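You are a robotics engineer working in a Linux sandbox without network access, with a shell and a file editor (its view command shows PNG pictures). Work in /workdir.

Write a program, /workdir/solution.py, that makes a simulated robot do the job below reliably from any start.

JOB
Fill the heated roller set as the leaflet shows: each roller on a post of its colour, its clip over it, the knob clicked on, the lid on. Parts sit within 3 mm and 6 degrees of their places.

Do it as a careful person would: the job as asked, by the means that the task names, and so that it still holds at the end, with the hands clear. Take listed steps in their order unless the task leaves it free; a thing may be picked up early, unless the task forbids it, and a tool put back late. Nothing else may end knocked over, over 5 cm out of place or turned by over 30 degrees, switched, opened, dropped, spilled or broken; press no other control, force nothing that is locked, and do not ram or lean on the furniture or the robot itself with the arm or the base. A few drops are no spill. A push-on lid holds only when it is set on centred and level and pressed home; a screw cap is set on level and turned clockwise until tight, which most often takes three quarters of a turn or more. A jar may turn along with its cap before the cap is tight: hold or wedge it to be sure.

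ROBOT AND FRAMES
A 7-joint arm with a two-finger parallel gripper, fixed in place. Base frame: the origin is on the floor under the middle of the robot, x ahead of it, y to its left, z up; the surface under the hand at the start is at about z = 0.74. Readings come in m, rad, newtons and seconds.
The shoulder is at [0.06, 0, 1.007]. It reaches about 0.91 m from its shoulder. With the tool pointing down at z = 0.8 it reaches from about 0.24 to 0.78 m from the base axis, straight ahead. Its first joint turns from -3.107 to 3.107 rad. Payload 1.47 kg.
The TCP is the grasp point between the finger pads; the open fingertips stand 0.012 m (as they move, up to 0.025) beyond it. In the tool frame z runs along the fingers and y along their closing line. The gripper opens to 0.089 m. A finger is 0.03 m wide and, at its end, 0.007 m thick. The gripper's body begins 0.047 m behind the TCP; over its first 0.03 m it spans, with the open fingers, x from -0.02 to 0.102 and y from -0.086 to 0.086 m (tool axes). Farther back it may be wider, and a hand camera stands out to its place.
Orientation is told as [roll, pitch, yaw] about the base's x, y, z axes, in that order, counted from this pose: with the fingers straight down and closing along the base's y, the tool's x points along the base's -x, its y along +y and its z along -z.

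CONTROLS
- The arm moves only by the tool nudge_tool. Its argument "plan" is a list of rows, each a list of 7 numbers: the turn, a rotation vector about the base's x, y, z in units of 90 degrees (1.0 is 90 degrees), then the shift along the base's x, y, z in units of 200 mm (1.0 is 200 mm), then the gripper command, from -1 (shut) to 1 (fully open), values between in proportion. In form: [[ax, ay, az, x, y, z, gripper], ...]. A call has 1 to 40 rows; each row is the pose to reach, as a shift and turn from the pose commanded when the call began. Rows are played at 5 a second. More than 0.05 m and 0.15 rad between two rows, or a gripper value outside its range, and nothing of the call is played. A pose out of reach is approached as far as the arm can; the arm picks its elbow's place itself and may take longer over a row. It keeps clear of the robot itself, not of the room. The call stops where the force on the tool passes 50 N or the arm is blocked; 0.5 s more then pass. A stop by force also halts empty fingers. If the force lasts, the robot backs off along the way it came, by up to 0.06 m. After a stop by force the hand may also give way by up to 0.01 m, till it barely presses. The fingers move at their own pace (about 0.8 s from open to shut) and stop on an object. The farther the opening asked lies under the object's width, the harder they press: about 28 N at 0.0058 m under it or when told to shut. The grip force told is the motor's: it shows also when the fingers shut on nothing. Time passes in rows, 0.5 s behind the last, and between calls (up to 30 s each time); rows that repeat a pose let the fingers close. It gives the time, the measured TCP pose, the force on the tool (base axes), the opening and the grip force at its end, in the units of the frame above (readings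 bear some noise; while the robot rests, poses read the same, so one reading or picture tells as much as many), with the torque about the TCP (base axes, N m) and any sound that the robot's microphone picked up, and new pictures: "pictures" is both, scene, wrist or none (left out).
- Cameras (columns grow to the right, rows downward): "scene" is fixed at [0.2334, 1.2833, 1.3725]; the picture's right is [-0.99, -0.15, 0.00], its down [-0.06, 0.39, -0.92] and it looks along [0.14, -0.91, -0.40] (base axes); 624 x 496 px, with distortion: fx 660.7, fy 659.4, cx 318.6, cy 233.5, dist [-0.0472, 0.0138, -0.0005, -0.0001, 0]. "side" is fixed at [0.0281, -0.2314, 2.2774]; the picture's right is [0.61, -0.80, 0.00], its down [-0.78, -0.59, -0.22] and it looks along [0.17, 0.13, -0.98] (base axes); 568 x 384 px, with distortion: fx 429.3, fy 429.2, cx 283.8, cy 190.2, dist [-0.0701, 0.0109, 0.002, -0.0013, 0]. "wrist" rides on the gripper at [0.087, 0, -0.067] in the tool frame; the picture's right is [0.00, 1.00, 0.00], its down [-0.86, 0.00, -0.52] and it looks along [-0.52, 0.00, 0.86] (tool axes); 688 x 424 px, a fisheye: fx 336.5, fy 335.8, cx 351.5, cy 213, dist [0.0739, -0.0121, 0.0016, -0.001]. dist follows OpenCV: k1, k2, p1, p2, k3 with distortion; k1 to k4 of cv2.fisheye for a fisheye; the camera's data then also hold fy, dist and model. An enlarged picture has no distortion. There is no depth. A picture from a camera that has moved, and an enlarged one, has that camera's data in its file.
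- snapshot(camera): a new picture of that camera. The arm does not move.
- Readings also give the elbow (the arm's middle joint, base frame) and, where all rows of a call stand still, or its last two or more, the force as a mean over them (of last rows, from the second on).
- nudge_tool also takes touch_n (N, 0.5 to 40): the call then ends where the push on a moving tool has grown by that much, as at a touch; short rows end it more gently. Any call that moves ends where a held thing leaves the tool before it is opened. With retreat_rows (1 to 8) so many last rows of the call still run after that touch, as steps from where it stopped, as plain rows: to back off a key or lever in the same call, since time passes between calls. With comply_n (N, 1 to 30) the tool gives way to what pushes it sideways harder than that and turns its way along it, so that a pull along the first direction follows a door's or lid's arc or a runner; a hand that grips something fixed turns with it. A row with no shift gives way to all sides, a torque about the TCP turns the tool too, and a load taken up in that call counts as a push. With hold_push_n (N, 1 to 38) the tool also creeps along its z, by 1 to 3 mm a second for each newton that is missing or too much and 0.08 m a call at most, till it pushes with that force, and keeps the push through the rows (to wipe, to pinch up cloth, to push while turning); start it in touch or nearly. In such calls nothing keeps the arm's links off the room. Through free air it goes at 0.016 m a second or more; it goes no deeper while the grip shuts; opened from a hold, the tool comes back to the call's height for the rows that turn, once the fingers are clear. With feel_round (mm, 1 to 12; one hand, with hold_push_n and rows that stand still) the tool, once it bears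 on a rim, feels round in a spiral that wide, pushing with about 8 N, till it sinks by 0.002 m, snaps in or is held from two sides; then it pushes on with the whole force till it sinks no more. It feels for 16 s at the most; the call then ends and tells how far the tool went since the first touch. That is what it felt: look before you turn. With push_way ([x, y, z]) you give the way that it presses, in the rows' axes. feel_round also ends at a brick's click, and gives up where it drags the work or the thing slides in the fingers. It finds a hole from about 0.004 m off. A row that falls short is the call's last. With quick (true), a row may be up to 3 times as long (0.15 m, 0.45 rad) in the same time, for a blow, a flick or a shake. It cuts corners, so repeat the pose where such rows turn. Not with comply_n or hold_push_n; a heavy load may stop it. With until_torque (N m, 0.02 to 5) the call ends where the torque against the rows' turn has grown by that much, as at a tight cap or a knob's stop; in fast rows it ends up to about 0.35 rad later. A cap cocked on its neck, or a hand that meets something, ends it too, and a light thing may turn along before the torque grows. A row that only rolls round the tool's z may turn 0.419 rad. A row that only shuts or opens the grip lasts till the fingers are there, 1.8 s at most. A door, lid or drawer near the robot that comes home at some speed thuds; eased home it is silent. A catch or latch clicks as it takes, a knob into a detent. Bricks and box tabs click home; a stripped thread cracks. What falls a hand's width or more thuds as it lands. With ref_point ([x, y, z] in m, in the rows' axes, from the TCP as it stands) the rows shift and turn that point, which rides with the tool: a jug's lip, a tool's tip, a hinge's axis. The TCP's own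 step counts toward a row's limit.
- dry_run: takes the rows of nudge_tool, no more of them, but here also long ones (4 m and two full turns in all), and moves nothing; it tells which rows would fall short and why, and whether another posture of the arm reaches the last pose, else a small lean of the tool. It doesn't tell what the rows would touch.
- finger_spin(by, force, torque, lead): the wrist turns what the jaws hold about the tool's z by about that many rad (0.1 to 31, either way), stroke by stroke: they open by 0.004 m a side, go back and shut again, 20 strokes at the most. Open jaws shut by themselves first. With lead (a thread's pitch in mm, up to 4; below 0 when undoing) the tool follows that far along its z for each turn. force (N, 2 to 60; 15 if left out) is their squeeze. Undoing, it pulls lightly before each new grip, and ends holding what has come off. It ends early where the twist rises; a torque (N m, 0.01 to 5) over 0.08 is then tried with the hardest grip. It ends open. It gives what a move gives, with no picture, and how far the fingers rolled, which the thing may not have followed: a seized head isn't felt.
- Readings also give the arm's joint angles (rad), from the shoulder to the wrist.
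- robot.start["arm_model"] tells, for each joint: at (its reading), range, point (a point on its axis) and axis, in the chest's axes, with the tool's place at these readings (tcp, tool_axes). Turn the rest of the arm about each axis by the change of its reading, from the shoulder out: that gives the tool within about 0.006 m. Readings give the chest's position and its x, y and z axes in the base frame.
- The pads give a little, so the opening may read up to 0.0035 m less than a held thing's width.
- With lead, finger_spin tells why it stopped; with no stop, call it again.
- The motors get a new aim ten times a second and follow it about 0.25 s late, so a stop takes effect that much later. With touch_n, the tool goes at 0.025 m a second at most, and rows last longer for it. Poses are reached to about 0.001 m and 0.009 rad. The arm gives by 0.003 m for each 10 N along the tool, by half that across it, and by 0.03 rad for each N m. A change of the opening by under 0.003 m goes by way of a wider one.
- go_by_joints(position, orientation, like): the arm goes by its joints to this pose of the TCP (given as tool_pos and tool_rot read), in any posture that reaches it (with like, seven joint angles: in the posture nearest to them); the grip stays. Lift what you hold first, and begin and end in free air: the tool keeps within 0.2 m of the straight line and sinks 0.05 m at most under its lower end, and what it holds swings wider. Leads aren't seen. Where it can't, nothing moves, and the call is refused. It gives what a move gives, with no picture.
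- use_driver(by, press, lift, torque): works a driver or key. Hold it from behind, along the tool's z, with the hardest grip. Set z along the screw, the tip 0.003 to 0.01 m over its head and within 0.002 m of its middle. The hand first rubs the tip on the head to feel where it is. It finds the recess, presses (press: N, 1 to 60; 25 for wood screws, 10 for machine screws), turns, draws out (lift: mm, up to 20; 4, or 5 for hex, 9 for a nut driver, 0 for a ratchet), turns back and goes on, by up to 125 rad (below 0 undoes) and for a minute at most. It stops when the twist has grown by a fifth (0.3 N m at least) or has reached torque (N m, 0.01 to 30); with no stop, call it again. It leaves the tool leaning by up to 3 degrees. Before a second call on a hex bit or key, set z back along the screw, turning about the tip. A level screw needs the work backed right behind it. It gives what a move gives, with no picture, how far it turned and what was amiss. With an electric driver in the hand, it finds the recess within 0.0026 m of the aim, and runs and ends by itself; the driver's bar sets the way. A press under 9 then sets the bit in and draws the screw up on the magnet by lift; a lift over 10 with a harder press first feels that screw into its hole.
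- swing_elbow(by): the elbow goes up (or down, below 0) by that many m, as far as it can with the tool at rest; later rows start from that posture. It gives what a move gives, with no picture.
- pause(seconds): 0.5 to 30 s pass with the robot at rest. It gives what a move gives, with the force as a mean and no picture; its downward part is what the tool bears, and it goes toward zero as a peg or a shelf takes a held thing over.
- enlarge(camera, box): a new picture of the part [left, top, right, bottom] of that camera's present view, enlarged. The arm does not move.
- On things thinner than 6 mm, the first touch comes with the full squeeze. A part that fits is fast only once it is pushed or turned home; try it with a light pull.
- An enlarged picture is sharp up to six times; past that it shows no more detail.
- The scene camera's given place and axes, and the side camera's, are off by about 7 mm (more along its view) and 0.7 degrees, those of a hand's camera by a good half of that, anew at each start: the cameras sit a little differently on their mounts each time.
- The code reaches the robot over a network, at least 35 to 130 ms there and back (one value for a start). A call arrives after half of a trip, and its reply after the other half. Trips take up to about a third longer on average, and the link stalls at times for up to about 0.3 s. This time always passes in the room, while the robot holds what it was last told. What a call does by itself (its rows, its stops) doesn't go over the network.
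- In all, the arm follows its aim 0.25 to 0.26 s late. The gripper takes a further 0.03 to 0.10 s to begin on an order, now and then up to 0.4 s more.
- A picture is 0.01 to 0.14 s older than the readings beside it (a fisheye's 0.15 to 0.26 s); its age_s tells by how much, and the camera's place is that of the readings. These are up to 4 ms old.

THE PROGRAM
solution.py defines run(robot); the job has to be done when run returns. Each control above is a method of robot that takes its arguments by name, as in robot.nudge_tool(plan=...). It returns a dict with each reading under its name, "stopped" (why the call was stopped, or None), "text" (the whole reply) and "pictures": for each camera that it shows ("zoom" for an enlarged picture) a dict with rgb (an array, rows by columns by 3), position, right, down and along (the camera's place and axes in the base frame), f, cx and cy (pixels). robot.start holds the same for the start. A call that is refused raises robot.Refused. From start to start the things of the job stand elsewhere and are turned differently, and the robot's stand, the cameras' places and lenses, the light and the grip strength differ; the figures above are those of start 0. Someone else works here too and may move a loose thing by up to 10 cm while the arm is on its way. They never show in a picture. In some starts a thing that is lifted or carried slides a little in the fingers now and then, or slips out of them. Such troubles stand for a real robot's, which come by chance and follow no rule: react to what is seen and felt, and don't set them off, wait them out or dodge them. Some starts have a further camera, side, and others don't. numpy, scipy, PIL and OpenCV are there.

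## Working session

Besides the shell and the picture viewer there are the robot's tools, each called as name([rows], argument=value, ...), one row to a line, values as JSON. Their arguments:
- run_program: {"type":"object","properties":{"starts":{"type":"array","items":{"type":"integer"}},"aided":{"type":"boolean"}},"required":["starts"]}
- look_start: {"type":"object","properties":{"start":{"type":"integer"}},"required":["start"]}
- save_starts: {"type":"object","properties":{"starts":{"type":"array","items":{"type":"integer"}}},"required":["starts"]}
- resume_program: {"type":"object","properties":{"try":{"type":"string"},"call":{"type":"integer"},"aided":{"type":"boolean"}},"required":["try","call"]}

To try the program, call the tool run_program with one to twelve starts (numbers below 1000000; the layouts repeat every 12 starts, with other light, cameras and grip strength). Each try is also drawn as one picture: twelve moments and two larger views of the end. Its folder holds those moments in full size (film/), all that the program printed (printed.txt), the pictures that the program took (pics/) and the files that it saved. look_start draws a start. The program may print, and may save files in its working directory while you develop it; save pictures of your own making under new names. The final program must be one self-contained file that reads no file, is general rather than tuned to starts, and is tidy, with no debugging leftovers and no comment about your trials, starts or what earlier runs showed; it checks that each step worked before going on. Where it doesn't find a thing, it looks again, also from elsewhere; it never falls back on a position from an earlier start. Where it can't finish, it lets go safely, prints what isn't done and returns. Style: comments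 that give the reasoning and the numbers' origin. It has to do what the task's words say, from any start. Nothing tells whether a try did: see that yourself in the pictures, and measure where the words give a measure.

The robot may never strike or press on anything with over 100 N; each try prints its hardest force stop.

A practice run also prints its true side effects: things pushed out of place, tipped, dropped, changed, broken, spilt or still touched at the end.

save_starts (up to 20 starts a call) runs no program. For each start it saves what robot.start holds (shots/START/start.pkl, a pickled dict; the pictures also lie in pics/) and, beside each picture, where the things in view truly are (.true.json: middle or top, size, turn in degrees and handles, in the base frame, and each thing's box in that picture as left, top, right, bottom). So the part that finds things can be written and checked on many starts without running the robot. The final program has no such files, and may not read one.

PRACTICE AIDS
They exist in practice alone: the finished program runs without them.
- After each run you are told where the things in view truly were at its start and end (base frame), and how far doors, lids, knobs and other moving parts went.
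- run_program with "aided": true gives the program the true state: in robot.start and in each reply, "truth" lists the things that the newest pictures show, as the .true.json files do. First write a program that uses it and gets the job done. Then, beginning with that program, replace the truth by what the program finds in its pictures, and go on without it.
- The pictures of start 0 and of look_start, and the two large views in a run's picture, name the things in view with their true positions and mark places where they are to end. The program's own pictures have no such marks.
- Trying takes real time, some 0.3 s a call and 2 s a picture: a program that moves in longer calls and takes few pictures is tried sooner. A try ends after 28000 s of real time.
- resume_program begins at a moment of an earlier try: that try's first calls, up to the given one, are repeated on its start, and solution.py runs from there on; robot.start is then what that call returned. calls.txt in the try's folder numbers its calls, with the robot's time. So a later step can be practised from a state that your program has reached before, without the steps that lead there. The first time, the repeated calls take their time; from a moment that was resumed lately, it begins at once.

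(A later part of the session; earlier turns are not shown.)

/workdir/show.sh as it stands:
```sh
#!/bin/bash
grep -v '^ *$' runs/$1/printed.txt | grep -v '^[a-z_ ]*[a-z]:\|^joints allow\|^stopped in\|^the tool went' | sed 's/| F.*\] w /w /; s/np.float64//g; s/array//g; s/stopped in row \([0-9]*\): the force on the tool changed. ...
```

```bash
cd /workdir && cat src/g_job.py
```

```text
# ---------------------------------------------------------------- the job

class Stuck(Exception):
    """The job can't go on."""


class Job:
    def __init__(self, robot):
        self.arm, self.rng = Arm(robot), np.random.default_rng(0)
        self.table = None
        self.failed_grasps = []  # poses of the tool
        self.seats_in_doubt = False  # whether a seat that counts as free may be filled
        self.askew = set()  # the seats whose clips weren't straight when last seen
    def log(self, *words):  #D
        arm = self.arm  #D
        print(arm.robot._n, arm.reply["time"], *words, "| F", arm.reply["wrist_force"], "w", arm.width, arm.reply["stopped"] or "", flush=True)  #D

    def to_do(self):
        return [seat for seat in SEATS if not self.table or seat not in self.table.filled]

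    # ------------------------------------------------------------ getting about

    def rise(self, speed=0.15):
        arm = self.arm
        pose = aloft(arm.aim, bulk(arm.width, arm.held))
        if pose.p[2] > arm.aim.p[2] + 0.005:
            arm.move(pose, speed=speed)

    def travel(self, pose, posture=None):
        """Goes to a pose by way of the cruising height. False if it can't be reached."""
        arm, goal = self.arm, self.arm.model.solve(pose, posture, 0.15 if posture is None else 0.05)
        if goal is None:
            return False
        if near(arm.aim, pose, 0.03, 0.2):
            return arm.move(pose)
        self.rise()
        if self.table:
            for via in Planner(arm, self.table).route(goal, bulk(arm.width, arm.held)):
                self.log("via", np.round(via, 2))  #D
                arm.swing(arm.model.forward(via)[0], via)
        return arm.swing(pose, goal)

    # ------------------------------------------------------------ looking

    def survey(self, offset=0.0):
        """Pictures of all that the arm can reach, from two arcs 0.48 above the table."""
        arm, views = self.arm, []
        stations = list(enumerate(np.radians(np.arange(-80, 101, 15)) + offset))
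        for n, bearing in stations[::1 if arm.model.bearing(arm.tool.p) < 0.2 else -1]:
            radius, lean = (0.44, 0.45) if n % 2 else (0.62, 0.66)
            R = tool_axes(np.pi + bearing, lean)
            eye = arm.model.shoulder * [1, 1, 0] + radius * heading(bearing) + (TABLE + 0.48) * UP
            if self.travel(Pose(R, eye - R @ arm.camera.mount.p)):
                views.append(arm.overview())
        return views

    def look_round(self, place):
        """Pictures of one part of the table, from four sides."""
        arm, views = self.arm, []
        bearing = arm.model.bearing(place)
        away = np.clip(np.linalg.norm((place - arm.model.shoulder)[:2]), 0.42, 0.64)
        for out, aside in ((-0.02, 0.13), (0.1, 0.06), (0.1, -0.06), (-0.02, -0.13)):
            eye = arm.model.shoulder * [1, 1, 0] + turn(bearing * UP) @ [away + out, aside, TABLE + 0.4]
            ahead = np.arctan2((place - eye) @ heading(bearing), 0.4)
            R = tool_axes(np.pi + bearing, np.clip(0.4 + ahead, 0.15, 1.0))
            if self.travel(Pose(R, eye - R @ arm.camera.mount.p)):
                views.append(arm.overview())
        return views

    def close_ups(self, point, distance, lean, frame):
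        """Enlarged pictures of a point that take in the points of `frame`: each from another side,
        the nearest side first."""
        arm = self.arm
        for yaw in yaw_of(arm.tool) + np.pi + np.array([0, 1.6, -1.6, 3.1, 0.8, -0.8, 2.4, -2.4]):
            if self.travel(aloft(arm.viewpoint(point, distance, yaw, lean), bulk(arm.width, arm.held))):
                if not arm.held and arm.opening < OPEN:
                    arm.move(opening=OPEN)
                yield arm.close_up(frame)

    def get_to_know(self):
        """Finds the heater, calibrates the camera on it, then finds all else."""
        arm, views = self.arm, []
        arm.move(arm.aim.shifted(UP * max(TABLE + 0.38 - arm.aim.p[2], 0)), opening=OPEN)  # over the leaflet
        for offset in (0.0, -0.65, 0.65):
            views += self.survey(offset)
            spotted = [spot_heater(view, view.pose.p, 0.25, TABLE + DECK_HEIGHT, np.arange(0, 2 * np.pi, 0.1))
                       for view in views[-13:]]
            heater, score = max(spotted, key=lambda pair: pair[1], default=(None, 0))
            self.log("heater", score)  #D
            if score < 0.3:
                continue
            close = []
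            for yaw, lean, distance in ((2.6, 0, 0.26), (1.3, 0.6, 0.24), (0, -0.1, 0.27), (-1.3, 0.43, 0.32), (-2.6, 0, 0.3)):
                if self.travel(arm.viewpoint(heater.p, distance, arm.model.bearing(heater.p) + np.pi + yaw, lean)):
                    close.append(arm.close_up(heater.p + 0.11 * heading(np.arange(12) * np.pi / 6)))
            arm.camera.balance(close + best_views(views, heater.p, 1), heater)
            for view in views:
                view.forget()
            heater, error = calibrate(arm.camera, heater, close + best_views(views, heater.p, 7))
            self.log("calibrated", round(error, 5), np.round(heater.p, 4), round(np.degrees(yaw_of(heater)), 2))  #D
            arm.robot.note("cal", (arm.camera.gain, arm.camera.error.R, arm.camera.error.p, heater.R, heater.p))  #D
            if error < 0.0005:
                self.table = Table(heater, views, self.rng)
                return
        raise Stuck("the heater wasn't found")

    def search(self, place=None):
        """Takes stock anew, round one place or everywhere."""
        self.log("SEARCH", place)  #D
        self.rise()
        self.arm.move(opening=OPEN)
        if place is None:
            self.table.take_stock(self.survey(self.rng.uniform(-0.26, 0.26)))
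        else:
            self.table.take_stock(self.look_round(place), place, 0.3)

    def find_heater_again(self):
        """For a heater that has been moved: looks up to 0.15 round its last place."""
        table = self.table
        around = table.heater.p + 0.25 * heading(np.arange(12) * np.pi / 6)
        for view in self.close_ups(table.heater.p, 0.42, GAZE_LEAN, around):
            pose, score = spot_heater(view, table.heater.p, 0.15, table.heater.p[2], np.arange(0, 2 * np.pi, 0.05))
            self.log("HEATER AGAIN", score, pose.p)  #D
            if score > 0.1:
                table.move_heater(refine(pose, [DECK], [view], (0.016, 0.01, 0.005), 3 * ON_TABLE)[0])
                if pose := table.fit_heater([view], self.arm.held):
                    return table.move_heater(pose)
        raise Stuck("the heater is no longer to be seen")

    def look_down_on(self, seat):
        """Pictures of the deck from straight above a seat. Each one brings the heater's pose up to
        date, for it slides a little as parts are put on."""
        table = self.table
        for just_found in (False, True):
            frame = table.heater.out(DECK.pose.out((DECK.shape.half + 0.015) * CORNERS))
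            foot = table.heater.out(seat.pose.p * [1, 1, 0])
            for view in self.close_ups(foot, 0.25, GAZE_LEAN, frame):
                pose = table.fit_heater([view], self.arm.held)
                if not (pose or just_found):
                    break
                table.move_heater(pose or table.heater)
                self.arm.robot.note("down", (table.heater.R, table.heater.p, SEATS.index(seat), [SEATS.index(s) for s in table.filled]))  #D
                yield view
            self.find_heater_again()

    def inspect(self, seat):
        """The roller or clip as it sits on its seat, or None if looks from several sides show none."""
        table, seen = self.table, None
        table.mark(seat, True)
        for view in itertools.islice(self.look_down_on(seat), 3 if seat.kind == "clip" else 2):
            part = table.seated(seat)
            if seat.kind == "clip":
                top = part.pose.out((part.shape.radius + 0.006) * part.shape.arc + part.shape.half * UP)
                seen = locate_on_roller(part, self.arm.close_up(top))
            else:
                marked, unmarked = coverage(part, [view], [])
                seen = part if marked > 3 * unmarked else None  # the bare disc would fill only half of it
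            if seen:
                break
        self.log("inspected", seat, seat.pose.p[0], bool(seen))  #D
        table.mark(seat, bool(seen))
        return seen

    def examine_knob(self, knob):
        """One picture of so squat a thing fits two leans, so it is looked at from three sides, 42
        degrees from above. Those pictures also tell which end has the hole."""
        table = self.table
        views = list(itertools.islice(self.close_ups(knob.pose.p, 0.25, -0.3, knob.pose.p + 0.03 * CORNERS), 3))
        seen = fit_knob(knob, views, table.others(knob), self.rng)
        self.log("knob", len(views), np.round((seen.pose.p - knob.pose.p) * 1e3, 1), np.round(seen.pose.R[:, 2], 2), round(seen.match, 2))  #D
        self.arm.robot.note("knob", (seen.pose.R, seen.pose.p, knob.pose.R, knob.pose.p, len(views)))  #D
        if seen.match > 0.5:
            table.loose[table.loose.index(knob)] = hole_down(seen, views)

    def look_closely(self, thing):
        """A loose thing as it shows from just above it, or None if it isn't there."""
        others = self.table.others(thing)
        views = [self.arm.close_up(thing.pose.out((thing.shape.half + 0.012) * CORNERS))]
        seen = settle(thing, views, others, (0.005, 0.003, 0.0015, 0.001))
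        if seen.match < 0.55 and thing.kind != "knob":
            anew = recognise(views, thing.colour, (thing.kind,), thing.pose.p, others, self.rng)
            self.log("  anew", round(seen.match, 2), round(anew.match, 2), np.round((anew.pose.p - thing.pose.p) * 1e3, 1))  #D
            seen = anew if anew.match > seen.match + 0.15 else seen
        if seen.pose.R[:, 2] @ thing.pose.R[:, 2] < 0:
            seen.pose = seen.pose @ Pose(END_OVER_END)
        self.log("look", np.round((seen.pose.p - thing.pose.p) * 1e3, 1), np.round(np.degrees(rotvec_of(seen.pose.R @ thing.pose.R.T)), 1), round(seen.match, 2))  #D
        self.arm.robot.note("look", (seen.kind, seen.colour, seen.pose.R, seen.pose.p, thing.pose.R, thing.pose.p))  #D
        return seen if seen.match > 0.1 else None  # an empty place rates 0, a glinting part 0.2 or more

    # ------------------------------------------------------------ taking a part

    def hover(self, thing, grasp):
        """Brings the open fingers to 0.015 above a thing."""
        pose, hand = thing.pose @ grasp.tool, bulk(grasp.opening)
        over = thing.cloud()[:, 2].max() + 0.015 - pose.out(hand)[:, 2].min()
        return (self.travel(aloft(pose, hand), grasp.posture)
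                and self.arm.move(pose.shifted(over * UP), opening=grasp.opening, touch_n=5))

    def grip(self, thing, grasp):
        """Lowers the fingers round a thing and shuts them. True if they stop at its width."""
        arm, pose = self.arm, thing.pose @ grasp.tool
        arm.move(pose.shifted((arm.aim.p - pose.p - 0.005) * UP), pose, touch_n=5)
        self.log("down", np.round((arm.tool.p - pose.p) * 1e3, 1))  #D
        if np.linalg.norm(arm.tool.p - pose.p) > 0.005:
            return False
        arm.move(opening=0)
        self.log("shut", np.round((arm.tool.p - pose.p) * 1e3, 1), round(grasp.width, 4))  #D
        least = thing.shape.least_width() if grasp.rough else grasp.width
        if not least - 0.005 < arm.width < grasp.width + 0.005:
            arm.move(opening=grasp.opening)
            return False
        return True

    def pick(self, thing, grasp):
        """True when the part is in the hand."""
        arm, table = self.arm, self.table
        self.log("PICK", thing, np.round(thing.pose.p, 3), "tilt", round(np.degrees(thing.tilt())), "hand", round(np.degrees(angle_between((thing.pose @ grasp.tool).R[:, 2], -UP))), "cost", round(grasp.cost, 2), round(grasp.opening, 3))  #D
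        seen = self.hover(thing, grasp) and (self.look_closely(thing) if thing in table.loose else thing)
        table.take_away(thing)
        if seen and not near(seen.pose, thing.pose, 0.005, 0.17):
            table.loose.append(seen)  # the grasp has to be chosen anew
            return False
        if seen and self.grip(seen, grasp):
            arm.held = seen.at(arm.tool.inverse() @ seen.pose)
            arm.held.pose.p[1] = 0  # the pads centre it
            return True
        self.failed_grasps.append(thing.pose @ grasp.tool)
        self.search(thing.pose.p)
        return False

    # ------------------------------------------------------------ putting it down

    def let_go(self, opening):
        self.arm.held = None
        self.arm.move(opening=opening)
        self.rise(0.1)

    def carry_to(self, landing):
        """Brings the held part over its landing. Gives the tool's pose for setting it down there, or
        None if the part has slid, or the heater moved, so far that the landing must be chosen anew."""
        arm, table, before = self.arm, self.table, self.arm.held
        above, heater = aloft(landing.pose @ before.pose.inverse(), bulk(arm.width, before)), table.heater
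        if not self.travel(above, landing.posture):
            return None
        if landing.seat and before.kind != "lid":  # the lid hides the heater
            pose = table.fit_heater([arm.overview()], before)
            if not (pose and near(pose, heater, 0.003, 0.03)):
                next(self.look_down_on(landing.seat), None)
                if not (near(table.heater, heater, 0.001, 0.01) and self.travel(above, landing.posture)):
                    return None
        around = arm.tool.out(before.pose.out((before.shape.half + 0.01) * CORNERS))
        view = arm.overview() if before.kind == "lid" else arm.close_up(around)
        arm.held = locate_in_hand(before, view, table.others(), self.rng)
        self.log("in hand", np.round((arm.held.pose.p - before.pose.p) * 1e3, 1), np.round(np.degrees(rotvec_of(arm.held.pose.R @ before.pose.R.T)), 1), round(arm.held.match, 2))  #D
        arm.robot.note("held", (before.kind, before.colour, arm.held.pose.R, arm.held.pose.p, before.pose.R, before.pose.p, table.heater.R, table.heater.p, [SEATS.index(s) for s in table.filled]))  #D
        return landing.pose @ arm.held.pose.inverse() if near(arm.held.pose, before.pose, 0.005, 0.07) else None

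    def lower(self, goal, force):
        """Goes straight down on a pose till the push is this hard. It aims past the pose, since the
        arm gives by 0.3 mm a newton. Tells how far above the pose it ended."""
        arm, past = self.arm, 0.002 + 0.0003 * force
        arm.move(goal.shifted((arm.aim.p - goal.p - 0.01) * UP), goal.shifted(-past * UP), touch_n=force)
        self.log("lowered", np.round((arm.tool.p - goal.p) * 1e3, 1), arm.sounds[-12:])  #D
        return arm.tool.p[2] - goal.p[2]

    def seat_part(self, goal):
        """Puts the held part on its seat, feeling for the way in if it bears on a rim. True if it
        went all the way down. Over about 15 N, parts would slide in the fingers."""
        arm = self.arm
        rim = 0.02 if arm.held.colour == "dark" else 0.07  # shaft and deck are 0.01 high, rollers 0.062
        if 0.003 < self.lower(goal, 10) < rim:
            arm.move(hold=5, hold_push_n=10, feel_round=3, push_way=[0, 0, -1])
            self.log("felt", np.round((arm.tool.p - goal.p) * 1e3, 1), arm.sounds[-12:])  #D
        return arm.tool.p[2] - goal.p[2] < 0.005

    def press(self, seat):
        """Presses the knob or the lid home with the shut fingers. Tells how far it then stands proud."""
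        arm, part = self.arm, self.table.seated(seat)
        top, hand = part.pose.out(part.shape.half * UP), arm.aim.out(bulk(0.0))
        goal = arm.aim.shifted(top - hand[hand[:, 2] < hand[:, 2].min() + 0.001].mean(0))
        arm.move(arm.aim.shifted(UP * max(goal.p[2] + 0.02 - arm.aim.p[2], 0)))
        arm.move(opening=0)
        proud = self.lower(goal, 20)
        arm.move(goal.shifted(0.02 * UP), speed=0.1)
        return proud

    def set_on_table(self, goal, opening):
        arm = self.arm
        self.lower(goal, 5)
        pose = arm.tool @ arm.held.pose
        part = arm.held.at(top_up(pose) if arm.held.colour in COLOURS else pose)
        self.let_go(opening)
        self.table.loose.append(part)

    def deliver(self, grasp, tries):
        """Brings the held part to a seat, which it gives. Where the grasp doesn't suit one, or so
        many tries have failed, it sets the part on the table to be taken anew."""
        arm, width = self.arm, grasp.width
        for _ in range(7):
            self.rise()
            landing = None if grasp.rough else Planner(arm, self.table).landing(arm.held, width, seats=tries > 0)
            self.log("landing", landing and (round(landing.cost, 2), landing.seat and landing.seat.pose.p[0], np.round(landing.pose.p, 3)))  #D
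            if landing is None:
                break
            goal = self.carry_to(landing)
            if goal and not landing.seat:
                return self.set_on_table(goal, width + 0.016)
            if goal and self.seat_part(goal):
                self.let_go(width + LET_GO)
                return landing.seat
            if goal:
                tries, self.seats_in_doubt = tries - 1, True
        self.put_down_anyhow()
        return self.search(arm.tool.p)

    def put_down_anyhow(self):
        """Lowers the held part on a free spot with the hand upright, however it hangs in the fingers."""
        arm = self.arm
        self.log("ANYHOW")  #D
        points = bulk(arm.width, arm.held)
        for spot in Planner(arm, self.table).spots:
            if self.travel(aloft(Pose(tool_axes(np.pi + arm.model.bearing(spot)), spot), points)):
                break
        self.set_on_table(arm.aim.shifted((TABLE - arm.aim.out(points)[:, 2].min()) * UP), OPEN)

    # ------------------------------------------------------------ checking

    def check_clip(self, seat, degrees):
        """Sees that a clip is on, and sets it right if it is off by over 2.3 mm or so many degrees.
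        That leaves room for the picture's own error within the 3 mm and 6 degrees allowed."""
        arm, table = self.arm, self.table
        for _ in range(3):
            clip = self.inspect(seat)
            if not clip or near(clip.pose, table.seated(seat).pose, 0.0023, np.radians(degrees)):
                return self.askew.discard(seat)
            self.askew.add(seat)
            table.mark(seat, False)
            grasp = Planner(arm, table).grasp(clip)
            table.mark(seat, True)
            self.log("STRAIGHTEN", grasp and grasp.cost)  #D
            if grasp and self.hover(clip, grasp) and self.grip(clip, grasp):
                arm.move(table.heater @ seat.pose @ grasp.tool)
                self.let_go(grasp.width + LET_GO)

    def press_home(self, seat):
        """The knob is on when it has clicked, the lid when its handle is as low as it should be: with
        one side on the deck, that stands 4 mm higher. Otherwise the part counts as loose again."""
        proud, home = 0.0, seat.kind == "knob" and self.arm.clicked
        for _ in range(2):
            if not home:
                proud = self.press(seat)
                home = self.arm.clicked if seat.kind == "knob" else abs(proud) < 0.003
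        self.table.mark(seat, home)
        if not home:
            self.table.loose.append(seat.at(self.table.seated(seat).pose.shifted(proud * UP)))

    def check_heater_for(self, part):
        """A part may be on the heater without that being known: it may have fallen onto it."""
        table, self.seats_in_doubt = self.table, False
        if part.colour in COLOURS:
            for seat in table.free_seats(part):
                self.inspect(seat)
        elif part.kind == "lid" and table.missing(part):
            top = table.heater.p + 0.1 * UP
            views = list(itertools.islice(self.close_ups(top, 0.32, -0.15, top + 0.2 * CORNERS), 4))
            if lid := views and find_fallen_lid(views, table.heater, self.rng):
                table.loose.append(lid)

    def check_rows(self):
        """True if all nine clips are still on, and so the rollers in them."""
        for seat in SEATS:
            if seat.kind == "clip":
                self.check_clip(seat, 4.0)
        return self.to_do()[0].colour == "dark"

    # ------------------------------------------------------------ the steps

    def shunned(self, thing):
        """The turns of the hand that have failed on this thing."""
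        return [pose.R for pose in self.failed_grasps if np.linalg.norm(pose.p - thing.pose.p) < 0.05]

    def choose(self, things, seats=True):
        """The one of these things that is best to take, and the grasp for it; or None."""
        planner = Planner(self.arm, self.table)
        options = [(thing, grasp) for thing in things if (grasp := planner.grasp(thing, self.shunned(thing), seats))]
        return min(options, key=lambda option: option[1].cost, default=None)

    def move_part(self, thing, grasp, tries):
        """Takes a part, brings it to a seat or a free spot, and sees how that went."""
        arm, table = self.arm, self.table
        try:
            seat = self.pick(thing, grasp) and self.deliver(grasp, tries)
        except Dropped:
            self.log("DROPPED", np.round(arm.tool.p, 3), arm.sounds[-8:])  #D
            place = arm.tool.p
            self.let_go(grasp.width + LET_GO)
            if np.linalg.norm((place - table.heater.p)[:2]) < 0.12 + 0.12 * (thing.kind == "lid"):
                self.check_heater_for(thing)
            return self.search(place)
        if not seat:
            return
        if seat.kind == "roller":
            self.inspect(seat)
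        elif seat.kind == "clip":
            self.check_clip(seat, 3.3)
        else:
            self.press_home(seat)

    def set_free(self, thing):
        """Takes a thing that the pads can't be set square to out into the open with a rough grasp. If
        that is much askew and cramped too (a cost over 4), a neighbour is cleared away first."""
        table, grasp = self.table, None
        if thing.kind != "lid":  # the lid would sweep things over as it turned
            grasp = Planner(self.arm, table, without=thing).rough_grasp(thing, self.shunned(thing))
        self.log("ROUGH", grasp and round(grasp.cost, 1))  #D
        if not grasp or grasp.cost > 4:
            for neighbour in table.neighbours(thing):
                if choice := self.choose([neighbour], seats=False):
                    return self.move_part(*choice, tries=0)
        if grasp:
            return self.move_part(thing, grasp, tries=0)
        table.loose.remove(thing)
        return self.search(thing.pose.p)

    def advance(self, part):
        """Does the next thing toward seating a part of this sort."""
        table = self.table
        for knob in [thing for thing in table.loose if thing.kind == part.kind == "knob"]:
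            self.examine_knob(knob)
        # A stray on the deck may block a seat, so it goes first: to a seat if it is its turn, else to the table.
        candidates = table.strays()[:1] or [thing for thing in table.loose if part.like(thing)]
        # A lid that has struck the clips may have turned them. It goes back on the table till they are checked.
        tries = int(table.lid_is_off()) if part.kind == "lid" else 2 * all(map(part.like, candidates))
        if not candidates:
            self.check_heater_for(part)
            for _ in range(3):
                if not table.free_seats(part) or any(map(part.like, table.loose)):
                    return
                self.search()
            if not any(map(part.like, table.loose)):
                raise Stuck(f"a {part} wasn't found")
        elif choice := self.choose(candidates, seats=tries > 0):
            self.move_part(*choice, tries)
            if self.seats_in_doubt:
                self.check_heater_for(part)
        else:
            self.log("NO GRASP", part)  #D
            self.set_free(candidates[0])

    def work(self):
        """Goes through the leaflet's steps, and no farther than one that can't be done."""
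        self.get_to_know()
        if any(map(self.table.missing, SEATS)):  # a part that isn't known of might be knocked over
            self.search()
        efforts = collections.Counter()
        while self.to_do():
            part = self.to_do()[0]
            efforts[str(part)] += 1
            if efforts[str(part)] > (12 if part.colour == "dark" else 22):
                raise Stuck(f"a {part} couldn't be put on")
            if part.colour != "dark" or not self.table.lid_is_off() or self.check_rows():
                self.advance(part)

    def finish(self):
        """Leaves the hand empty and well above everything."""
        arm = self.arm
        try:
            if arm.held:
                self.put_down_anyhow()
        except Dropped:
            self.let_go(OPEN)
        self.rise()
        arm.move(arm.aim.shifted(0.06 * UP), opening=OPEN)


def run(robot):
    robot = _Rec(robot)  #D
    job = Job(robot)
    for stage in (job.work, job.finish):
        try:
            stage()
        except Exception as trouble:  # whatever it is, the hand must still let go and the outcome be told
            print("Stopped:", trouble)
            import traceback; print(traceback.format_exc() * (not isinstance(trouble, Stuck)))  #D
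    left = collections.Counter([str(seat) for seat in job.to_do()] + [f"{seat} set straight" for seat in job.askew])
    print("Not done: " + ", ".join(f"{name} ({count})" for name, count in left.items()) if left else "All done.")
    print("real", _tm.time() - robot._t0, " " * 3000)  #D
```

run_program(starts=[6,7,8,9,10,11], aided=true)

```text
start 6: the program ran to its end; ended at 2252 s after 1456 calls; force stops 0; side effects: none; picture: runs/040_start6/film.png
truly, at the start (base frame, m): roller heater middle [0.528, 0.394, 0.79], turned -46.0 degrees; small heated roller middle [0.456, 0.505, 0.77], turned -98.0 degrees; small roller clip middle [0.827, 0.023, 0.776], turned 26.0 degrees; small heated roller middle [0.261, 0.397, 0.779], turned 30.0 degrees; small roller clip middle [0.465, 0.166, 0.768], turned 102.0 degrees; small heated roller middle [0.464, 0.774, 0.771], turned 103.0 degrees; small roller clip middle [0.653, 0.279, 0.768], turned -130.0 degrees; medium heated roller middle [0.44, 0.239, 0.771], turned -122.0 degrees; medium roller clip middle [0.656, -0.011, 0.776], turned 80.0 degrees; medium heated roller middle [0.346, 0.568, 0.779], turned -168.0 degrees; medium roller clip middle [0.598, 0.199, 0.755], turned -40.0 degrees; medium heated roller middle [0.223, 0.806, 0.771], turned -33.0 degrees; medium roller clip middle [0.71, -0.131, 0.755], turned 143.0 degrees; large heated roller middle [0.318, 0.275, 0.771], turned 18.0 degrees; large roller clip middle [0.154, 0.503, 0.776], turned -115.0 degrees; large heated roller middle [0.153, 0.705, 0.771], turned 132.0 degrees
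truly, at the end (base frame, m): roller heater middle [0.528, 0.394, 0.79], turned -46.0 degrees; small heated roller middle [0.466, 0.417, 0.819], turned -58.0 degrees; small roller clip middle [0.552, 0.333, 0.816], turned -45.0 degrees; small heated roller middle [0.507, 0.375, 0.819], turned -76.0 degrees; small roller clip middle [0.468, 0.42, 0.816], turned -45.0 degrees; small heated roller middle [0.55, 0.331, 0.819], turned 144.0 degrees; small roller clip middle [0.509, 0.377, 0.816], turned -45.0 degrees; medium heated roller middle [0.54, 0.406, 0.819], turned -142.0 degrees; medium roller clip middle [0.584, 0.366, 0.816], turned -46.0 degrees; medium heated roller middle [0.498, 0.45, 0.819], turned -84.0 degrees; medium roller clip middle [0.5, 0.453, 0.816], turned -46.0 degrees; medium heated roller middle [0.582, 0.364, 0.819], turned 36.0 degrees; medium roller clip middle [0.541, 0.408, 0.816], turned -46.0 degrees; large heated roller middle [0.618, 0.399, 0.819], turned -117.0 degrees; large roller clip middle [0.62, 0.401, 0.816], turned -48.0 degrees; large heated roller middle [0.534, 0.485, 0.819], turned 90.0 degrees

start 7: the program ran to its end; ended at 1866 s after 1197 calls; force stops 0; side effects: none; picture: runs/040_start7/film.png
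truly, at the start (base frame, m): roller heater middle [0.363, 0.266, 0.79], turned -141.0 degrees; small heated roller middle [0.001, 0.662, 0.771], turned 146.0 degrees; small roller clip middle [0.616, 0.032, 0.776], turned 127.0 degrees; small heated roller middle [0.03, 0.518, 0.779], turned -178.0 degrees; small roller clip middle [0.64, -0.143, 0.768], turned -9.0 degrees; small heated roller middle [0.056, 0.411, 0.771], turned 82.0 degrees; small roller clip middle [0.494, 0.371, 0.768], turned -55.0 degrees; medium heated roller middle [0.339, 0.675, 0.771], turned 79.0 degrees; medium roller clip middle [0.566, -0.077, 0.776], turned -97.0 degrees; medium heated roller middle [-0.077, 0.584, 0.771], turned -35.0 degrees; medium roller clip middle [0.475, -0.028, 0.768], turned -118.0 degrees; medium heated roller middle [0.123, 0.47, 0.779], turned -36.0 degrees; medium roller clip middle [0.595, 0.326, 0.755], turned -56.0 degrees; large heated roller middle [0.398, 0.478, 0.771], turned 124.0 degrees; large roller clip middle [0.247, 0.783, 0.768], turned 114.0 degrees; large heated roller middle [0.165, 0.311, 0.771], turned 155.0 degrees
truly, at the end (base frame, m): roller heater middle [0.363, 0.266, 0.79], turned -141.0 degrees; small heated roller middle [0.392, 0.326, 0.819], turned 100.0 degrees; small roller clip middle [0.301, 0.247, 0.816], turned -142.0 degrees; small heated roller middle [0.299, 0.25, 0.819], turned 148.0 degrees; small roller clip middle [0.345, 0.285, 0.816], turned -145.0 degrees; small heated roller middle [0.344, 0.287, 0.819], turned 77.0 degrees; small roller clip middle [0.394, 0.325, 0.816], turned -140.0 degrees; medium heated roller middle [0.326, 0.215, 0.819], turned 26.0 degrees; medium roller clip middle [0.374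, 0.25, 0.816], turned -141.0 degrees; medium heated roller middle [0.42, 0.291, 0.819], turned -69.0 degrees; medium roller clip middle [0.328, 0.213, 0.816], turned 39.0 degrees; medium heated roller middle [0.373, 0.253, 0.819], turned -51.0 degrees; medium roller clip middle [0.422, 0.289, 0.816], turned 38.0 degrees; large heated roller middle [0.359, 0.175, 0.819], turned 174.0 degrees; large roller clip middle [0.455, 0.248, 0.816], turned -141.0 degrees; large heated roller middle [0.405, 0.213, 0.819], turned 108.0 degrees

start 8: the program ran to its end; ended at 1593 s after 1102 calls; force stops 0; side effects: hr medium clip2 on the floor; picture: runs/040_start8/film.png
truly, at the start (base frame, m): roller heater middle [0.451, 0.359, 0.79], turned 59.0 degrees; small heated roller middle [0.153, 0.46, 0.779], turned 49.0 degrees; small roller clip middle [0.517, 0.119, 0.776], turned 113.0 degrees; small heated roller middle [0.184, 0.529, 0.779], turned 21.0 degrees; small roller clip middle [0.74, -0.052, 0.768], turned -151.0 degrees; small heated roller middle [0.166, 0.65, 0.779], turned -141.0 degrees; small roller clip middle [0.38, 0.206, 0.768], turned -162.0 degrees; medium heated roller middle [0.127, 0.745, 0.771], turned 130.0 degrees; medium roller clip middle [0.305, 0.264, 0.768], turned -179.0 degrees; medium heated roller middle [0.241, 0.603, 0.779], turned 139.0 degrees; medium roller clip middle [0.459, 0.062, 0.768], turned -118.0 degrees; medium heated roller middle [0.121, 0.494, 0.779], turned -133.0 degrees; medium roller clip middle [0.575, 0.005, 0.776], turned -149.0 degrees; large heated roller middle [0.055, 0.738, 0.771], turned -128.0 degrees; large roller clip middle [0.432, 0.53, 0.757], turned -127.0 degrees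; large heated roller middle [0.023, 0.674, 0.771], turned -103.0 degrees
truly, at the end (base frame, m): roller heater middle [0.451, 0.359, 0.79], turned 59.0 degrees; small heated roller middle [0.507, 0.396, 0.819], turned -17.0 degrees; small roller clip middle [0.444, 0.295, 0.816], turned 59.0 degrees; small heated roller middle [0.475, 0.344, 0.819], turned -43.0 degrees; small roller clip middle [0.505, 0.398, 0.816], turned -120.0 degrees; small heated roller middle [0.445, 0.294, 0.819], turned -78.0 degrees; small roller clip middle [0.473, 0.346, 0.816], turned 60.0 degrees; medium heated roller middle [0.467, 0.419, 0.819], turned 148.0 degrees; medium roller clip middle [0.404, 0.317, 0.816], turned 58.0 degrees; medium heated roller middle [0.406, 0.316, 0.819], turned 164.0 degrees; medium roller clip middle [0.435, 0.371, 0.816], turned 60.0 degrees; medium heated roller middle [0.437, 0.369, 0.819], turned -163.0 degrees; medium roller clip middle [0.127, 0.71, 0.015], turned -117.0 degrees; large heated roller middle [0.424, 0.445, 0.819], turned -133.0 degrees; large roller clip middle [0.36, 0.344, 0.816], turned -123.0 degrees; large heated roller middle [0.393, 0.395, 0.819], turned -101.0 degrees

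start 9: the program ran to its end; ended at 1987 s after 1312 calls; force stops 0; side effects: hr small1 on the floor; picture: runs/040_start9/film.png
truly, at the start (base frame, m): roller heater middle [0.414, -0.155, 0.79], turned -93.0 degrees; small heated roller middle [0.423, 0.265, 0.779], turned 79.0 degrees; small roller clip middle [0.474, -0.677, 0.768], turned 30.0 degrees; small heated roller middle [0.263, 0.05, 0.771], turned 103.0 degrees; small roller clip middle [0.382, -0.437, 0.776], turned 108.0 degrees; small heated roller middle [0.33, -0.012, 0.771], turned -75.0 degrees; small roller clip middle [0.3, -0.653, 0.768], turned -50.0 degrees; medium heated roller middle [0.606, -0.12, 0.771], turned -99.0 degrees; medium roller clip middle [0.481, -0.346, 0.776], turned -125.0 degrees; medium heated roller middle [0.449, 0.347, 0.771], turned 27.0 degrees; medium roller clip middle [0.456, -0.507, 0.776], turned -11.0 degrees; medium heated roller middle [0.724, 0.199, 0.771], turned 144.0 degrees; medium roller clip middle [0.44, -0.433, 0.776], turned 54.0 degrees; large heated roller middle [0.425, 0.072, 0.779], turned 91.0 degrees; large roller clip middle [0.275, 0.207, 0.757], turned 0.0 degrees; large heated roller middle [0.486, 0.283, 0.779], turned 8.0 degrees
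truly, at the end (base frame, m): roller heater middle [0.414, -0.155, 0.79], turned -93.0 degrees; small heated roller middle [0.385, -0.154, 0.819], turned -38.0 degrees; small roller clip middle [0.385, -0.213, 0.816], turned -93.0 degrees; small heated roller middle [0.308, -0.108, 0.012], turned -77.0 degrees; small roller clip middle [0.383, -0.274, 0.752], turned -102.0 degrees; small heated roller middle [0.383, -0.213, 0.819], turned -33.0 degrees; small roller clip middle [0.387, -0.154, 0.816], turned -92.0 degrees; medium heated roller middle [0.433, -0.095, 0.819], turned -166.0 degrees; medium roller clip middle [0.433, -0.155, 0.816], turned -96.0 degrees; medium heated roller middle [0.431, -0.156, 0.819], turned -93.0 degrees; medium roller clip middle [0.432, -0.215, 0.816], turned -92.0 degrees; medium heated roller middle [0.428, -0.215, 0.819], turned -37.0 degrees; medium roller clip middle [0.436, -0.094, 0.816], turned 87.0 degrees; large heated roller middle [0.481, -0.159, 0.819], turned -80.0 degrees; large roller clip middle [0.488, -0.1, 0.816], turned -92.0 degrees; large heated roller middle [0.478, -0.219, 0.819], turned -152.0 degrees

start 10: the program ran to its end; ended at 7036 s after 4338 calls; force stops 0; side effects: hr small0 on the floor; hr medium clip1 on the floor; picture: runs/040_start10/film.png
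truly, at the start (base frame, m): roller heater middle [0.487, -0.1, 0.79], turned -88.0 degrees; small heated roller middle [0.32, 0.307, 0.779], turned -120.0 degrees; small roller clip middle [0.398, -0.6, 0.768], turned -41.0 degrees; small heated roller middle [0.334, 0.403, 0.771], turned 74.0 degrees; small roller clip middle [0.406, -0.509, 0.776], turned 99.0 degrees; small heated roller middle [0.286, -0.004, 0.771], turned 70.0 degrees; small roller clip middle [0.437, -0.234, 0.752], turned -10.0 degrees; medium heated roller middle [0.436, 0.435, 0.771], turned 96.0 degrees; medium roller clip middle [0.493, -0.241, 0.768], turned -5.0 degrees; medium heated roller middle [0.419, 0.193, 0.779], turned 101.0 degrees; medium roller clip middle [0.339, -0.077, 0.768], turned 164.0 degrees; medium heated roller middle [0.262, 0.218, 0.771], turned -77.0 degrees; medium roller clip middle [0.418, -0.367, 0.776], turned 27.0 degrees; large heated roller middle [0.31, 0.088, 0.779], turned -41.0 degrees; large roller clip middle [0.578, 0.293, 0.776], turned 118.0 degrees; large heated roller middle [0.488, 0.221, 0.779], turned -174.0 degrees
truly, at the end (base frame, m): roller heater middle [0.459, -0.141, 0.79], turned -121.0 degrees; small heated roller middle [-0.969, -0.372, 0.012], turned 20.0 degrees; small roller clip middle [0.44, -0.285, 0.76], turned -132.0 degrees; small heated roller middle [0.467, -0.075, 0.819], turned -29.0 degrees; small roller clip middle [0.468, -0.077, 0.816], turned 57.0 degrees; small heated roller middle [0.435, -0.127, 0.819], turned -121.0 degrees; small roller clip middle [0.437, -0.127, 0.816], turned 59.0 degrees; medium heated roller middle [0.504, -0.098, 0.819], turned 104.0 degrees; medium roller clip middle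 [0.475, -0.15, 0.816], turned 56.0 degrees; medium heated roller middle [0.473, -0.149, 0.819], turned 41.0 degrees; medium roller clip middle [0.431, -0.185, 0.015], turned 92.0 degrees; medium heated roller middle [0.442, -0.201, 0.819], turned -115.0 degrees; medium roller clip middle [0.506, -0.099, 0.816], turned -121.0 degrees; large heated roller middle [0.604, -0.249, 0.771], turned -35.0 degrees; large roller clip middle [0.596, -0.043, 0.757], turned -99.0 degrees; large heated roller middle [0.485, -0.228, 0.819], turned -106.0 degrees

start 11: the program ran to its end; ended at 2302 s after 1410 calls; force stops 0; side effects: none; picture: runs/040_start11/film.png
truly, at the start (base frame, m): roller heater middle [0.476, 0.266, 0.79], turned -46.0 degrees; small heated roller middle [0.359, 0.51, 0.779], turned 49.0 degrees; small roller clip middle [0.488, -0.052, 0.752], turned 125.0 degrees; small heated roller middle [0.308, 0.305, 0.771], turned -82.0 degrees; small roller clip middle [0.428, 0.106, 0.768], turned 24.0 degrees; small heated roller middle [0.144, 0.404, 0.779], turned 137.0 degrees; small roller clip middle [0.404, 0.038, 0.768], turned 129.0 degrees; medium heated roller middle [0.165, 0.291, 0.771], turned 64.0 degrees; medium roller clip middle [0.813, -0.086, 0.755], turned -144.0 degrees; medium heated roller middle [0.128, 0.613, 0.771], turned 19.0 degrees; medium roller clip middle [0.661, -0.015, 0.776], turned -143.0 degrees; medium heated roller middle [0.437, 0.56, 0.755], turned -47.0 degrees; medium roller clip middle [0.684, 0.254, 0.768], turned 62.0 degrees; large heated roller middle [0.026, 0.414, 0.771], turned 121.0 degrees; large roller clip middle [0.374, 0.445, 0.776], turned 146.0 degrees; large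 heated roller middle [0.317, 0.617, 0.779], turned -166.0 degrees
truly, at the end (base frame, m): roller heater middle [0.476, 0.266, 0.79], turned -46.0 degrees; small heated roller middle [0.497, 0.204, 0.819], turned -16.0 degrees; small roller clip middle [0.415, 0.291, 0.816], turned -46.0 degrees; small heated roller middle [0.455, 0.247, 0.819], turned -108.0 degrees; small roller clip middle [0.457, 0.248, 0.816], turned -47.0 degrees; small heated roller middle [0.414, 0.29, 0.819], turned 119.0 degrees; small roller clip middle [0.499, 0.206, 0.816], turned 133.0 degrees; medium heated roller middle [0.488, 0.277, 0.819], turned 15.0 degrees; medium roller clip middle [0.532, 0.236, 0.816], turned 134.0 degrees; medium heated roller middle [0.446, 0.321, 0.819], turned -65.0 degrees; medium roller clip middle [0.489, 0.279, 0.816], turned -46.0 degrees; medium heated roller middle [0.529, 0.234, 0.819], turned 179.0 degrees; medium roller clip middle [0.449, 0.323, 0.816], turned -46.0 degrees; large heated roller middle [0.484, 0.357, 0.819], turned -114.0 degrees; large roller clip middle [0.569, 0.272, 0.816], turned -46.0 degrees; large heated roller middle [0.525, 0.313, 0.819], turned 144.0 degrees
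```

```bash
cd /workdir && python st.py 040
```

```text
== runs/040_start10
21 falls; easy: 0.10 0.08 0.03 0.15 0.13 0.12 0.11 0.10 0.09 0.15 0.20 0.04
84 purple roller  d0.50 sp d0.27 sp+p
234 purple clip  d0.40 sp+p d0.28 sp(pff)x15 d0.38 spffpffpff [1343 purple clip couldn't be put on] pf
1360 purple clip  d0.10 s(pff)x5 d0.40 spspp(pff)x5p d0.07 spp(pff)x5 [2416 purple clip couldn't be put on] Sp
2633 teal roller  d0.10 sp+p+psp+psSSp
3032 pink clip  d0.09 s(Np)x5RpNpRpRpasp+p
3400 pink roller  d0.10 sp+SSS [3576 pink roller wasn't found] Sp
3627 pink clip  d0.07 sNpNpNppp+p+p
3779 teal clip  d0.08 sSSS [3943 teal clip wasn't found] Sp
3993 pink clip  d0.18 sp+p d0.19 sp
== runs/040_start11
12 falls; easy: 0.09 0.01 0.05 0.42 0.15 0.17 0.18
130 purple clip  d0.03 spp+p d0.09 sp
432 purple clip  d0.13 spp d0.28 sp+p
631 teal clip  d0.03 s(Np)x5RppRpasp+p+p
977 teal roller  d0.41 sp+p+p+pp+p+p+p
1146 pink roller  d0.37 sp d0.37 sp+p
== runs/040_start6
12 falls; easy: 0.40 0.05 0.13 0.09 0.04 0.17 0.09 0.01
123 purple roller  d0.08 sRpasp+p+p
285 purple clip  d0.05 sRp d0.06 sRp d0.07 sRp d0.05 sRpRpRppp+p
796 teal clip  d0.11 sp+++p+p+++p
989 pink roller  d0.10 sp+pRpsRpasp+Rpasp+p+p
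== runs/040_start7
12 falls; easy: 0.08 0.20 0.08 0.08 0.13 0.33 0.23 0.08 0.12 0.39
409 teal clip  d0.02 s(Np)x5RpRpRpas(p+)x6p
699 teal clip  d0.11 sp+pp+p+p+p
== runs/040_start8
8 falls; easy: 0.09 0.05 0.07 0.31
71 purple roller  d0.15 sp+p+p+pf+p+pp+p
461 teal clip  d0.01 sRpasp+p+p
590 teal clip  d0.39 sSSS [738 teal clip wasn't found] Sp+p+p
927 pink clip  d0.07 spp+paspfp
== runs/040_start9
15 falls; easy: 0.37 0.09 0.08 0.30 0.18 0.06 0.07 0.30 0.17 0.01 0.13 0.08 0.41
557 teal clip  d0.00 sNpRpRpasp+p
934 pink roller  d0.27 sp+SSS [1097 pink roller wasn't found] Sp
```

```bash
cd /workdir && cat ln.sh; ./ln.sh runs/040_start10 40 400 170 2>/dev/null | head -120
```

```text
#!/bin/bash
# lines of a run between two call numbers
./show.sh $1 ${4:-130} | awk -v a=$2 -v b=$3 '/^[0-9]+ /{n=$1} n>=a && n<=b'
```

```bash
cd /workdir && cat show.sh; ./ln.sh 040_start10 40 420 170 | head -130
```

```text
#!/bin/bash
grep -v '^ *$' runs/$1/printed.txt | grep -v '^[a-z_ ]*[a-z]:\|^joints allow\|^stopped in\|^the tool went' | sed 's/| F.*\] w /w /; s/np.float64//g; s/array//g; s/stopped in row \([0-9]*\): the force on the tool changed.*/TOUCH/' | cut -c1-${2:-170}
40 42.3 heater 0.7454760670661926 w 0.0888 
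56 77.2 calibrated 0.00012 [ 0.5042 -0.0987  0.7877] -88.31 w 0.0888 
   saw purple roller [0.5111 0.3982 0.7708] 0 0.9 3
   saw purple clip [0.4766 0.042  0.7618] 90 0.87 3
   saw purple roller [0.3105 0.0887 0.7787] 0 0.86 2
   saw purple roller [0.4884 0.2218 0.7791] 0 0.84 1
   saw purple clip [0.7079 0.3919 0.7687] 0 0.7 2
   saw purple clip [0.5809 0.2947 0.7777] 0 0.64 1
   saw teal roller [0.262  0.2183 0.7702] 0 0.95 3
   saw teal roller [0.4195 0.1936 0.7804] 0 0.9 2
   saw teal roller [0.4369 0.4355 0.7712] 0 0.88 1
   saw teal clip [ 0.4194 -0.3692  0.7777] 0 0.74 3
   saw teal clip [ 0.4935 -0.2426  0.7702] 0 0.69 2
   saw teal clip [ 0.3402 -0.0737  0.7694] 0 0.58 1
   saw pink roller [0.334  0.404  0.7719] 0 0.95 3
   saw pink roller [ 0.2868 -0.0037  0.7725] 0 0.93 2
   saw pink roller [0.3205 0.3076 0.7796] 0 0.92 1
   saw pink clip [ 0.3972 -0.6014  0.7688] 0 0.84 3
   saw pink clip [ 0.4355 -0.2331  0.7555] 89 0.82 2
   saw pink clip [ 0.4086 -0.5083  0.7771] 0 0.72 1
   saw lid [ 0.5873 -0.4448  0.8381] 0 0.69 1
   saw knob [ 0.2891 -0.389   0.7541] 18 0.74 1
56 77.2 PICK purple roller [0.488 0.222 0.779] tilt 0 hand 0 cost 0.26 0.052 w 0.0888 
61 102.1 look [ 0.3 -0.4 -0.7] [0. 0. 0.] 0.76 w 0.0518 
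62 104.2 down [-0.2 -0.1 -0.3] w 0.0518 
63 105.9 shut [-0.2 -0.2  0. ] 0.036 w 0.0358 
64 107.6 landing ((0.13), (0.0), ([ 0.555, -0.097,  0.819])) w 0.0358 
   heater [0.29 0.28] 0.5 1.0
68 110.6 in hand [-0.6  0.  -0.3] [-0.  -0.3 -0. ] 0.7 w 0.0358 
69 116.0 lowered [-0. -0.  0.]  w 0.0358 TOUCH
   heater [0.13 0.07] 0.5 1.0
76 123.5 inspected purple roller 0.0 True w 0.0885 
76 123.5 PICK purple roller [0.511 0.398 0.771] tilt 0 hand 0 cost 0.26 0.052 w 0.0885 
81 134.0 look [-0.4  0.1 -0.6] [0. 0. 0.] 0.96 w 0.0521 
82 136.2 down [-0.2  0.2 -0.2] w 0.0521 
83 137.4 shut [ 0.4 -0.5  0.1] 0.036 w 0.0356 
84 138.9 landing ((0.14), (0.06), ([ 0.557, -0.157,  0.819])) w 0.0356 
84 138.9 LETTING FALL purple roller w 0.0356 
85 140.0 DROPPED [0.511 0.399 0.977] thud w 0.0477 
86 140.9 SEARCH [0.5111 0.3987 0.9771] w 0.0409 
   saw purple roller [0.5573 0.462  0.7572] 90 0.83 1
99 154.2 PICK purple roller [0.31  0.089 0.779] tilt 0 hand 0 cost 0.26 0.052 w 0.0886 
104 164.3 look [ 0.2 -0.2 -0.3] [ 0.  0. -0.] 0.92 w 0.0519 
105 166.4 down [ 0.1 -0.5 -0.4] w 0.0519 
106 168.1 shut [ 0.1 -0.6 -0.1] 0.036 w 0.0352 
107 170.3 DROPPED [0.31  0.087 0.947] thud w 0.0 stopped in row 5: the held thing left the tool; the commanded pose is now the measured one
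108 171.5 SEARCH [0.3101 0.0873 0.9473] w 0.0408 
   saw purple roller [0.3491 0.0831 0.7658] 90 0.71 1
121 184.8 PICK purple roller [0.557 0.462 0.757] tilt 90 hand 45 cost 2.41 0.052 w 0.0886 
126 198.0 look [-0.1  0.2  0.5] [ 0.1 -0.1  0. ] 0.93 w 0.0519 
127 200.4 down [ 1.  -0.1  0.4] w 0.0519 
128 202.1 shut [ 1.1 -0.4  0.5] 0.036 w 0.0348 
129 204.4 landing ((1.6), (-0.06), ([ 0.553, -0.037,  0.819])) w 0.0348 
129 204.4 via [ 0.46  0.11  0.02  1.73  0.18  1.28 -0.95] w 0.0348 
   heater [-0.38  0.19] -1.3 0.99
135 211.2 in hand [-1.   0.1  0.4] [ 0.4 -0.3 -0.4] 0.95 w 0.0348 
136 216.4 lowered [-0.6 -0.6  0.5] thud w 0.0348 TOUCH
   heater [0.21 0.17] -0.2 1.0
143 224.6 inspected purple roller -0.06 True w 0.0885 
143 224.6 PICK purple roller [0.349 0.083 0.766] tilt 90 hand 17 cost 2.82 0.052 w 0.0885 
148 235.2 look [ 0.2 -0.8 -0.5] [ 0.   0.1 -0. ] 0.89 w 0.0525 
149 237.6 down [-0.2  0.4 -0.9] w 0.0525 
150 238.8 shut [-0.   0.5 -0.8] 0.036 w 0.0353 
151 240.3 landing ((2.02), (0.06), ([ 0.557, -0.157,  0.819])) w 0.0353 
153 246.2 LETTING FALL purple roller w 0.0353 
154 247.1 DROPPED [ 0.561 -0.182  0.939] thud w 0.0473 
   heater [-0.02  0.14] -1.1 0.95
   heater [-0.61  0.06] 1.0 0.95
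164 262.3 inspected purple roller 0.06 False w 0.0887 
164 262.3 SEARCH [ 0.5611 -0.1817  0.9394] w 0.0887 
   saw purple roller [ 0.5135 -0.1359  0.8058] 90 0.77 1
177 276.7 NO GRASP purple roller w 0.0887 
177 276.7 ROUGH 3.2 w 0.0887 
177 276.7 PICK purple roller [ 0.513 -0.136  0.806] tilt 90 hand 0 cost 3.17 0.074 w 0.0887 
182 287.7 look [0.5 0.2 0.2] [-0.2 -0.9  0.3] 0.88 w 0.0746 
183 289.6 down [-0.2  0.5  0.5] w 0.0746 
184 291.1 shut [ 1.3 -2.8  1.7] 0.0624 w 0.012 
185 292.9 SEARCH [ 0.51348201 -0.13590107  0.80583556] w 0.0741 
   saw purple roller [ 0.5505 -0.095   0.8216] 0 0.86 1
   saw purple roller [ 0.5403 -0.1289  0.8049] 88 0.72 0
199 307.4 PICK purple roller [ 0.551 -0.095  0.822] tilt 0 hand 0 cost 1.03 0.052 w 0.0887 
204 315.0 look [ 0.7  0.3 -3. ] [-0.  0. -0.] 0.55 w 0.0522 
205 317.4 down [-0.   0.1 -0.4] w 0.0522 
206 318.6 shut [-0.  -0.  -0.2] 0.036 w 0.0357 
207 320.0 landing ((0.21), (0.06), ([ 0.557, -0.157,  0.819])) w 0.0357 
   heater [-2.33 -3.42] -13.5 0.58
   heater [-2.95 -4.76] -31.6 0.9
213 325.2 landing ((0.22), (0.06), ([ 0.551, -0.156,  0.819])) w 0.0357 
   heater [-0.52  0.01] -1.9 0.91
217 328.1 in hand [-2.   0.   0.2] [-0.  -0.2 -0. ] 0.99 w 0.0357 
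218 333.4 lowered [-0.3 -0.8 -0.3] thud w 0.0357 TOUCH
   heater [-0.04  0.26] -1.7 0.95
225 341.1 inspected purple roller 0.06 True w 0.089 
225 341.1 PICK purple clip [0.581 0.295 0.778] tilt 0 hand 0 cost 1.37 0.058 w 0.089 
231 353.0 look [ 1.2  0.1 -1.4] [-0.   0.   0.6] 0.88 w 0.058 
232 355.5 down [ 0.1 -0.6 -0.6] w 0.058 
233 356.6 shut [ 0.1 -0.6 -0.4] 0.0416 w 0.041 
234 358.3 landing ((2.38), (0.06), ([ 0.551, -0.156,  0.816])) w 0.041 
234 358.3 LETTING FALL purple clip w 0.041 
235 359.3 DROPPED [0.582 0.294 0.965] thudthud w 0.0533 
236 360.3 SEARCH [0.5815 0.2942 0.9649] w 0.0459 
   saw purple clip [0.5533 0.2776 0.7688] 90 0.9 1
249 374.0 PICK purple clip [0.708 0.392 0.769] tilt 0 hand 30 cost 2.56 0.058 w 0.0886 
254 386.0 look [ 0.7 -0.2 -0. ] [-0.   0.  -1.1] 0.59 w 0.0576 
255 388.4 down [0.5 0.1 0.4] w 0.0576 
256 390.0 shut [ 0.4 -0.4 -0.3] 0.0416 w 0.0411 
257 391.8 landing ((1.35), (-0.06), ([ 0.551, -0.036,  0.816])) w 0.0411 
257 391.8 via [ 0.35  0.62 -0.01  1.26 -0.32  1.31  1.8 ] w 0.0411 
   heater [-0.08 -0.6 ] 1.7 0.99
263 398.7 in hand [1.8 0.2 1.6] [ 0.1  0.8 -0.5] 0.88 w 0.0411 
264 403.9 lowered [-0.2  0.6  0.1] thudthud w 0.0411 TOUCH
   heater [-0.63 -0.41] 1.4 0.99
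   ring [-2.4  2.   0.2 -0.1  1. ] 0.4 100
272 411.3 inspected purple clip -0.06 True w 0.0889 
272 411.3 PICK purple clip [0.553 0.278 0.769] tilt 90 hand 45 cost 3.16 0.058 w 0.0889 
272 411.3 via [ 0.34  0.03 -0.01  1.87  0.03  1.15  1.24] w 0.0889 
279 426.0 look [ 0.2 -0.5 -0. ] [ 0.7  0.7 -0.1] 0.9 w 0.0575 
280 428.4 down [ 1.1 -0.1 -0.1] w 0.0575 
281 430.1 shut [ 1.   0.  -0.1] 0.0416 w 0.0414 
282 431.6 landing ((2.28), (0.06), ([ 0.551, -0.155,  0.816])) w 0.0414 
   [refused] 283 go_by_joints it found no way there; nothing moved
284 434.0 DROPPED [0.576 0.171 0.929] thudthud w 0.0 stopped in row 9: the held thing left the tool; the commanded pose is now the measured one
285 435.4 SEARCH [0.5765 0.1713 0.9294] w 0.0462 
   saw purple clip [0.6286 0.4099 0.7523] 90 0.9 1
298 448.3 PICK purple clip [0.629 0.41  0.752] tilt 90 hand 15 cost 5.61 0.058 w 0.0885 
304 462.5 look [-0.5  0.2  0.8] [-0.2  0.5  0. ] 0.9 w 0.0575 
305 464.9 down [0.1 0.  0.3] w 0.0575 
306 466.6 shut [0.1 0.  0.5] 0.0416 w 0.0412 
307 469.1 landing ((4.96), None, ([0.562, 0.179, 0.776])) w 0.0412 
307 469.1 via [ 0.75  1.    0.02  0.76 -0.62  1.86  0.37] w 0.0412 
```

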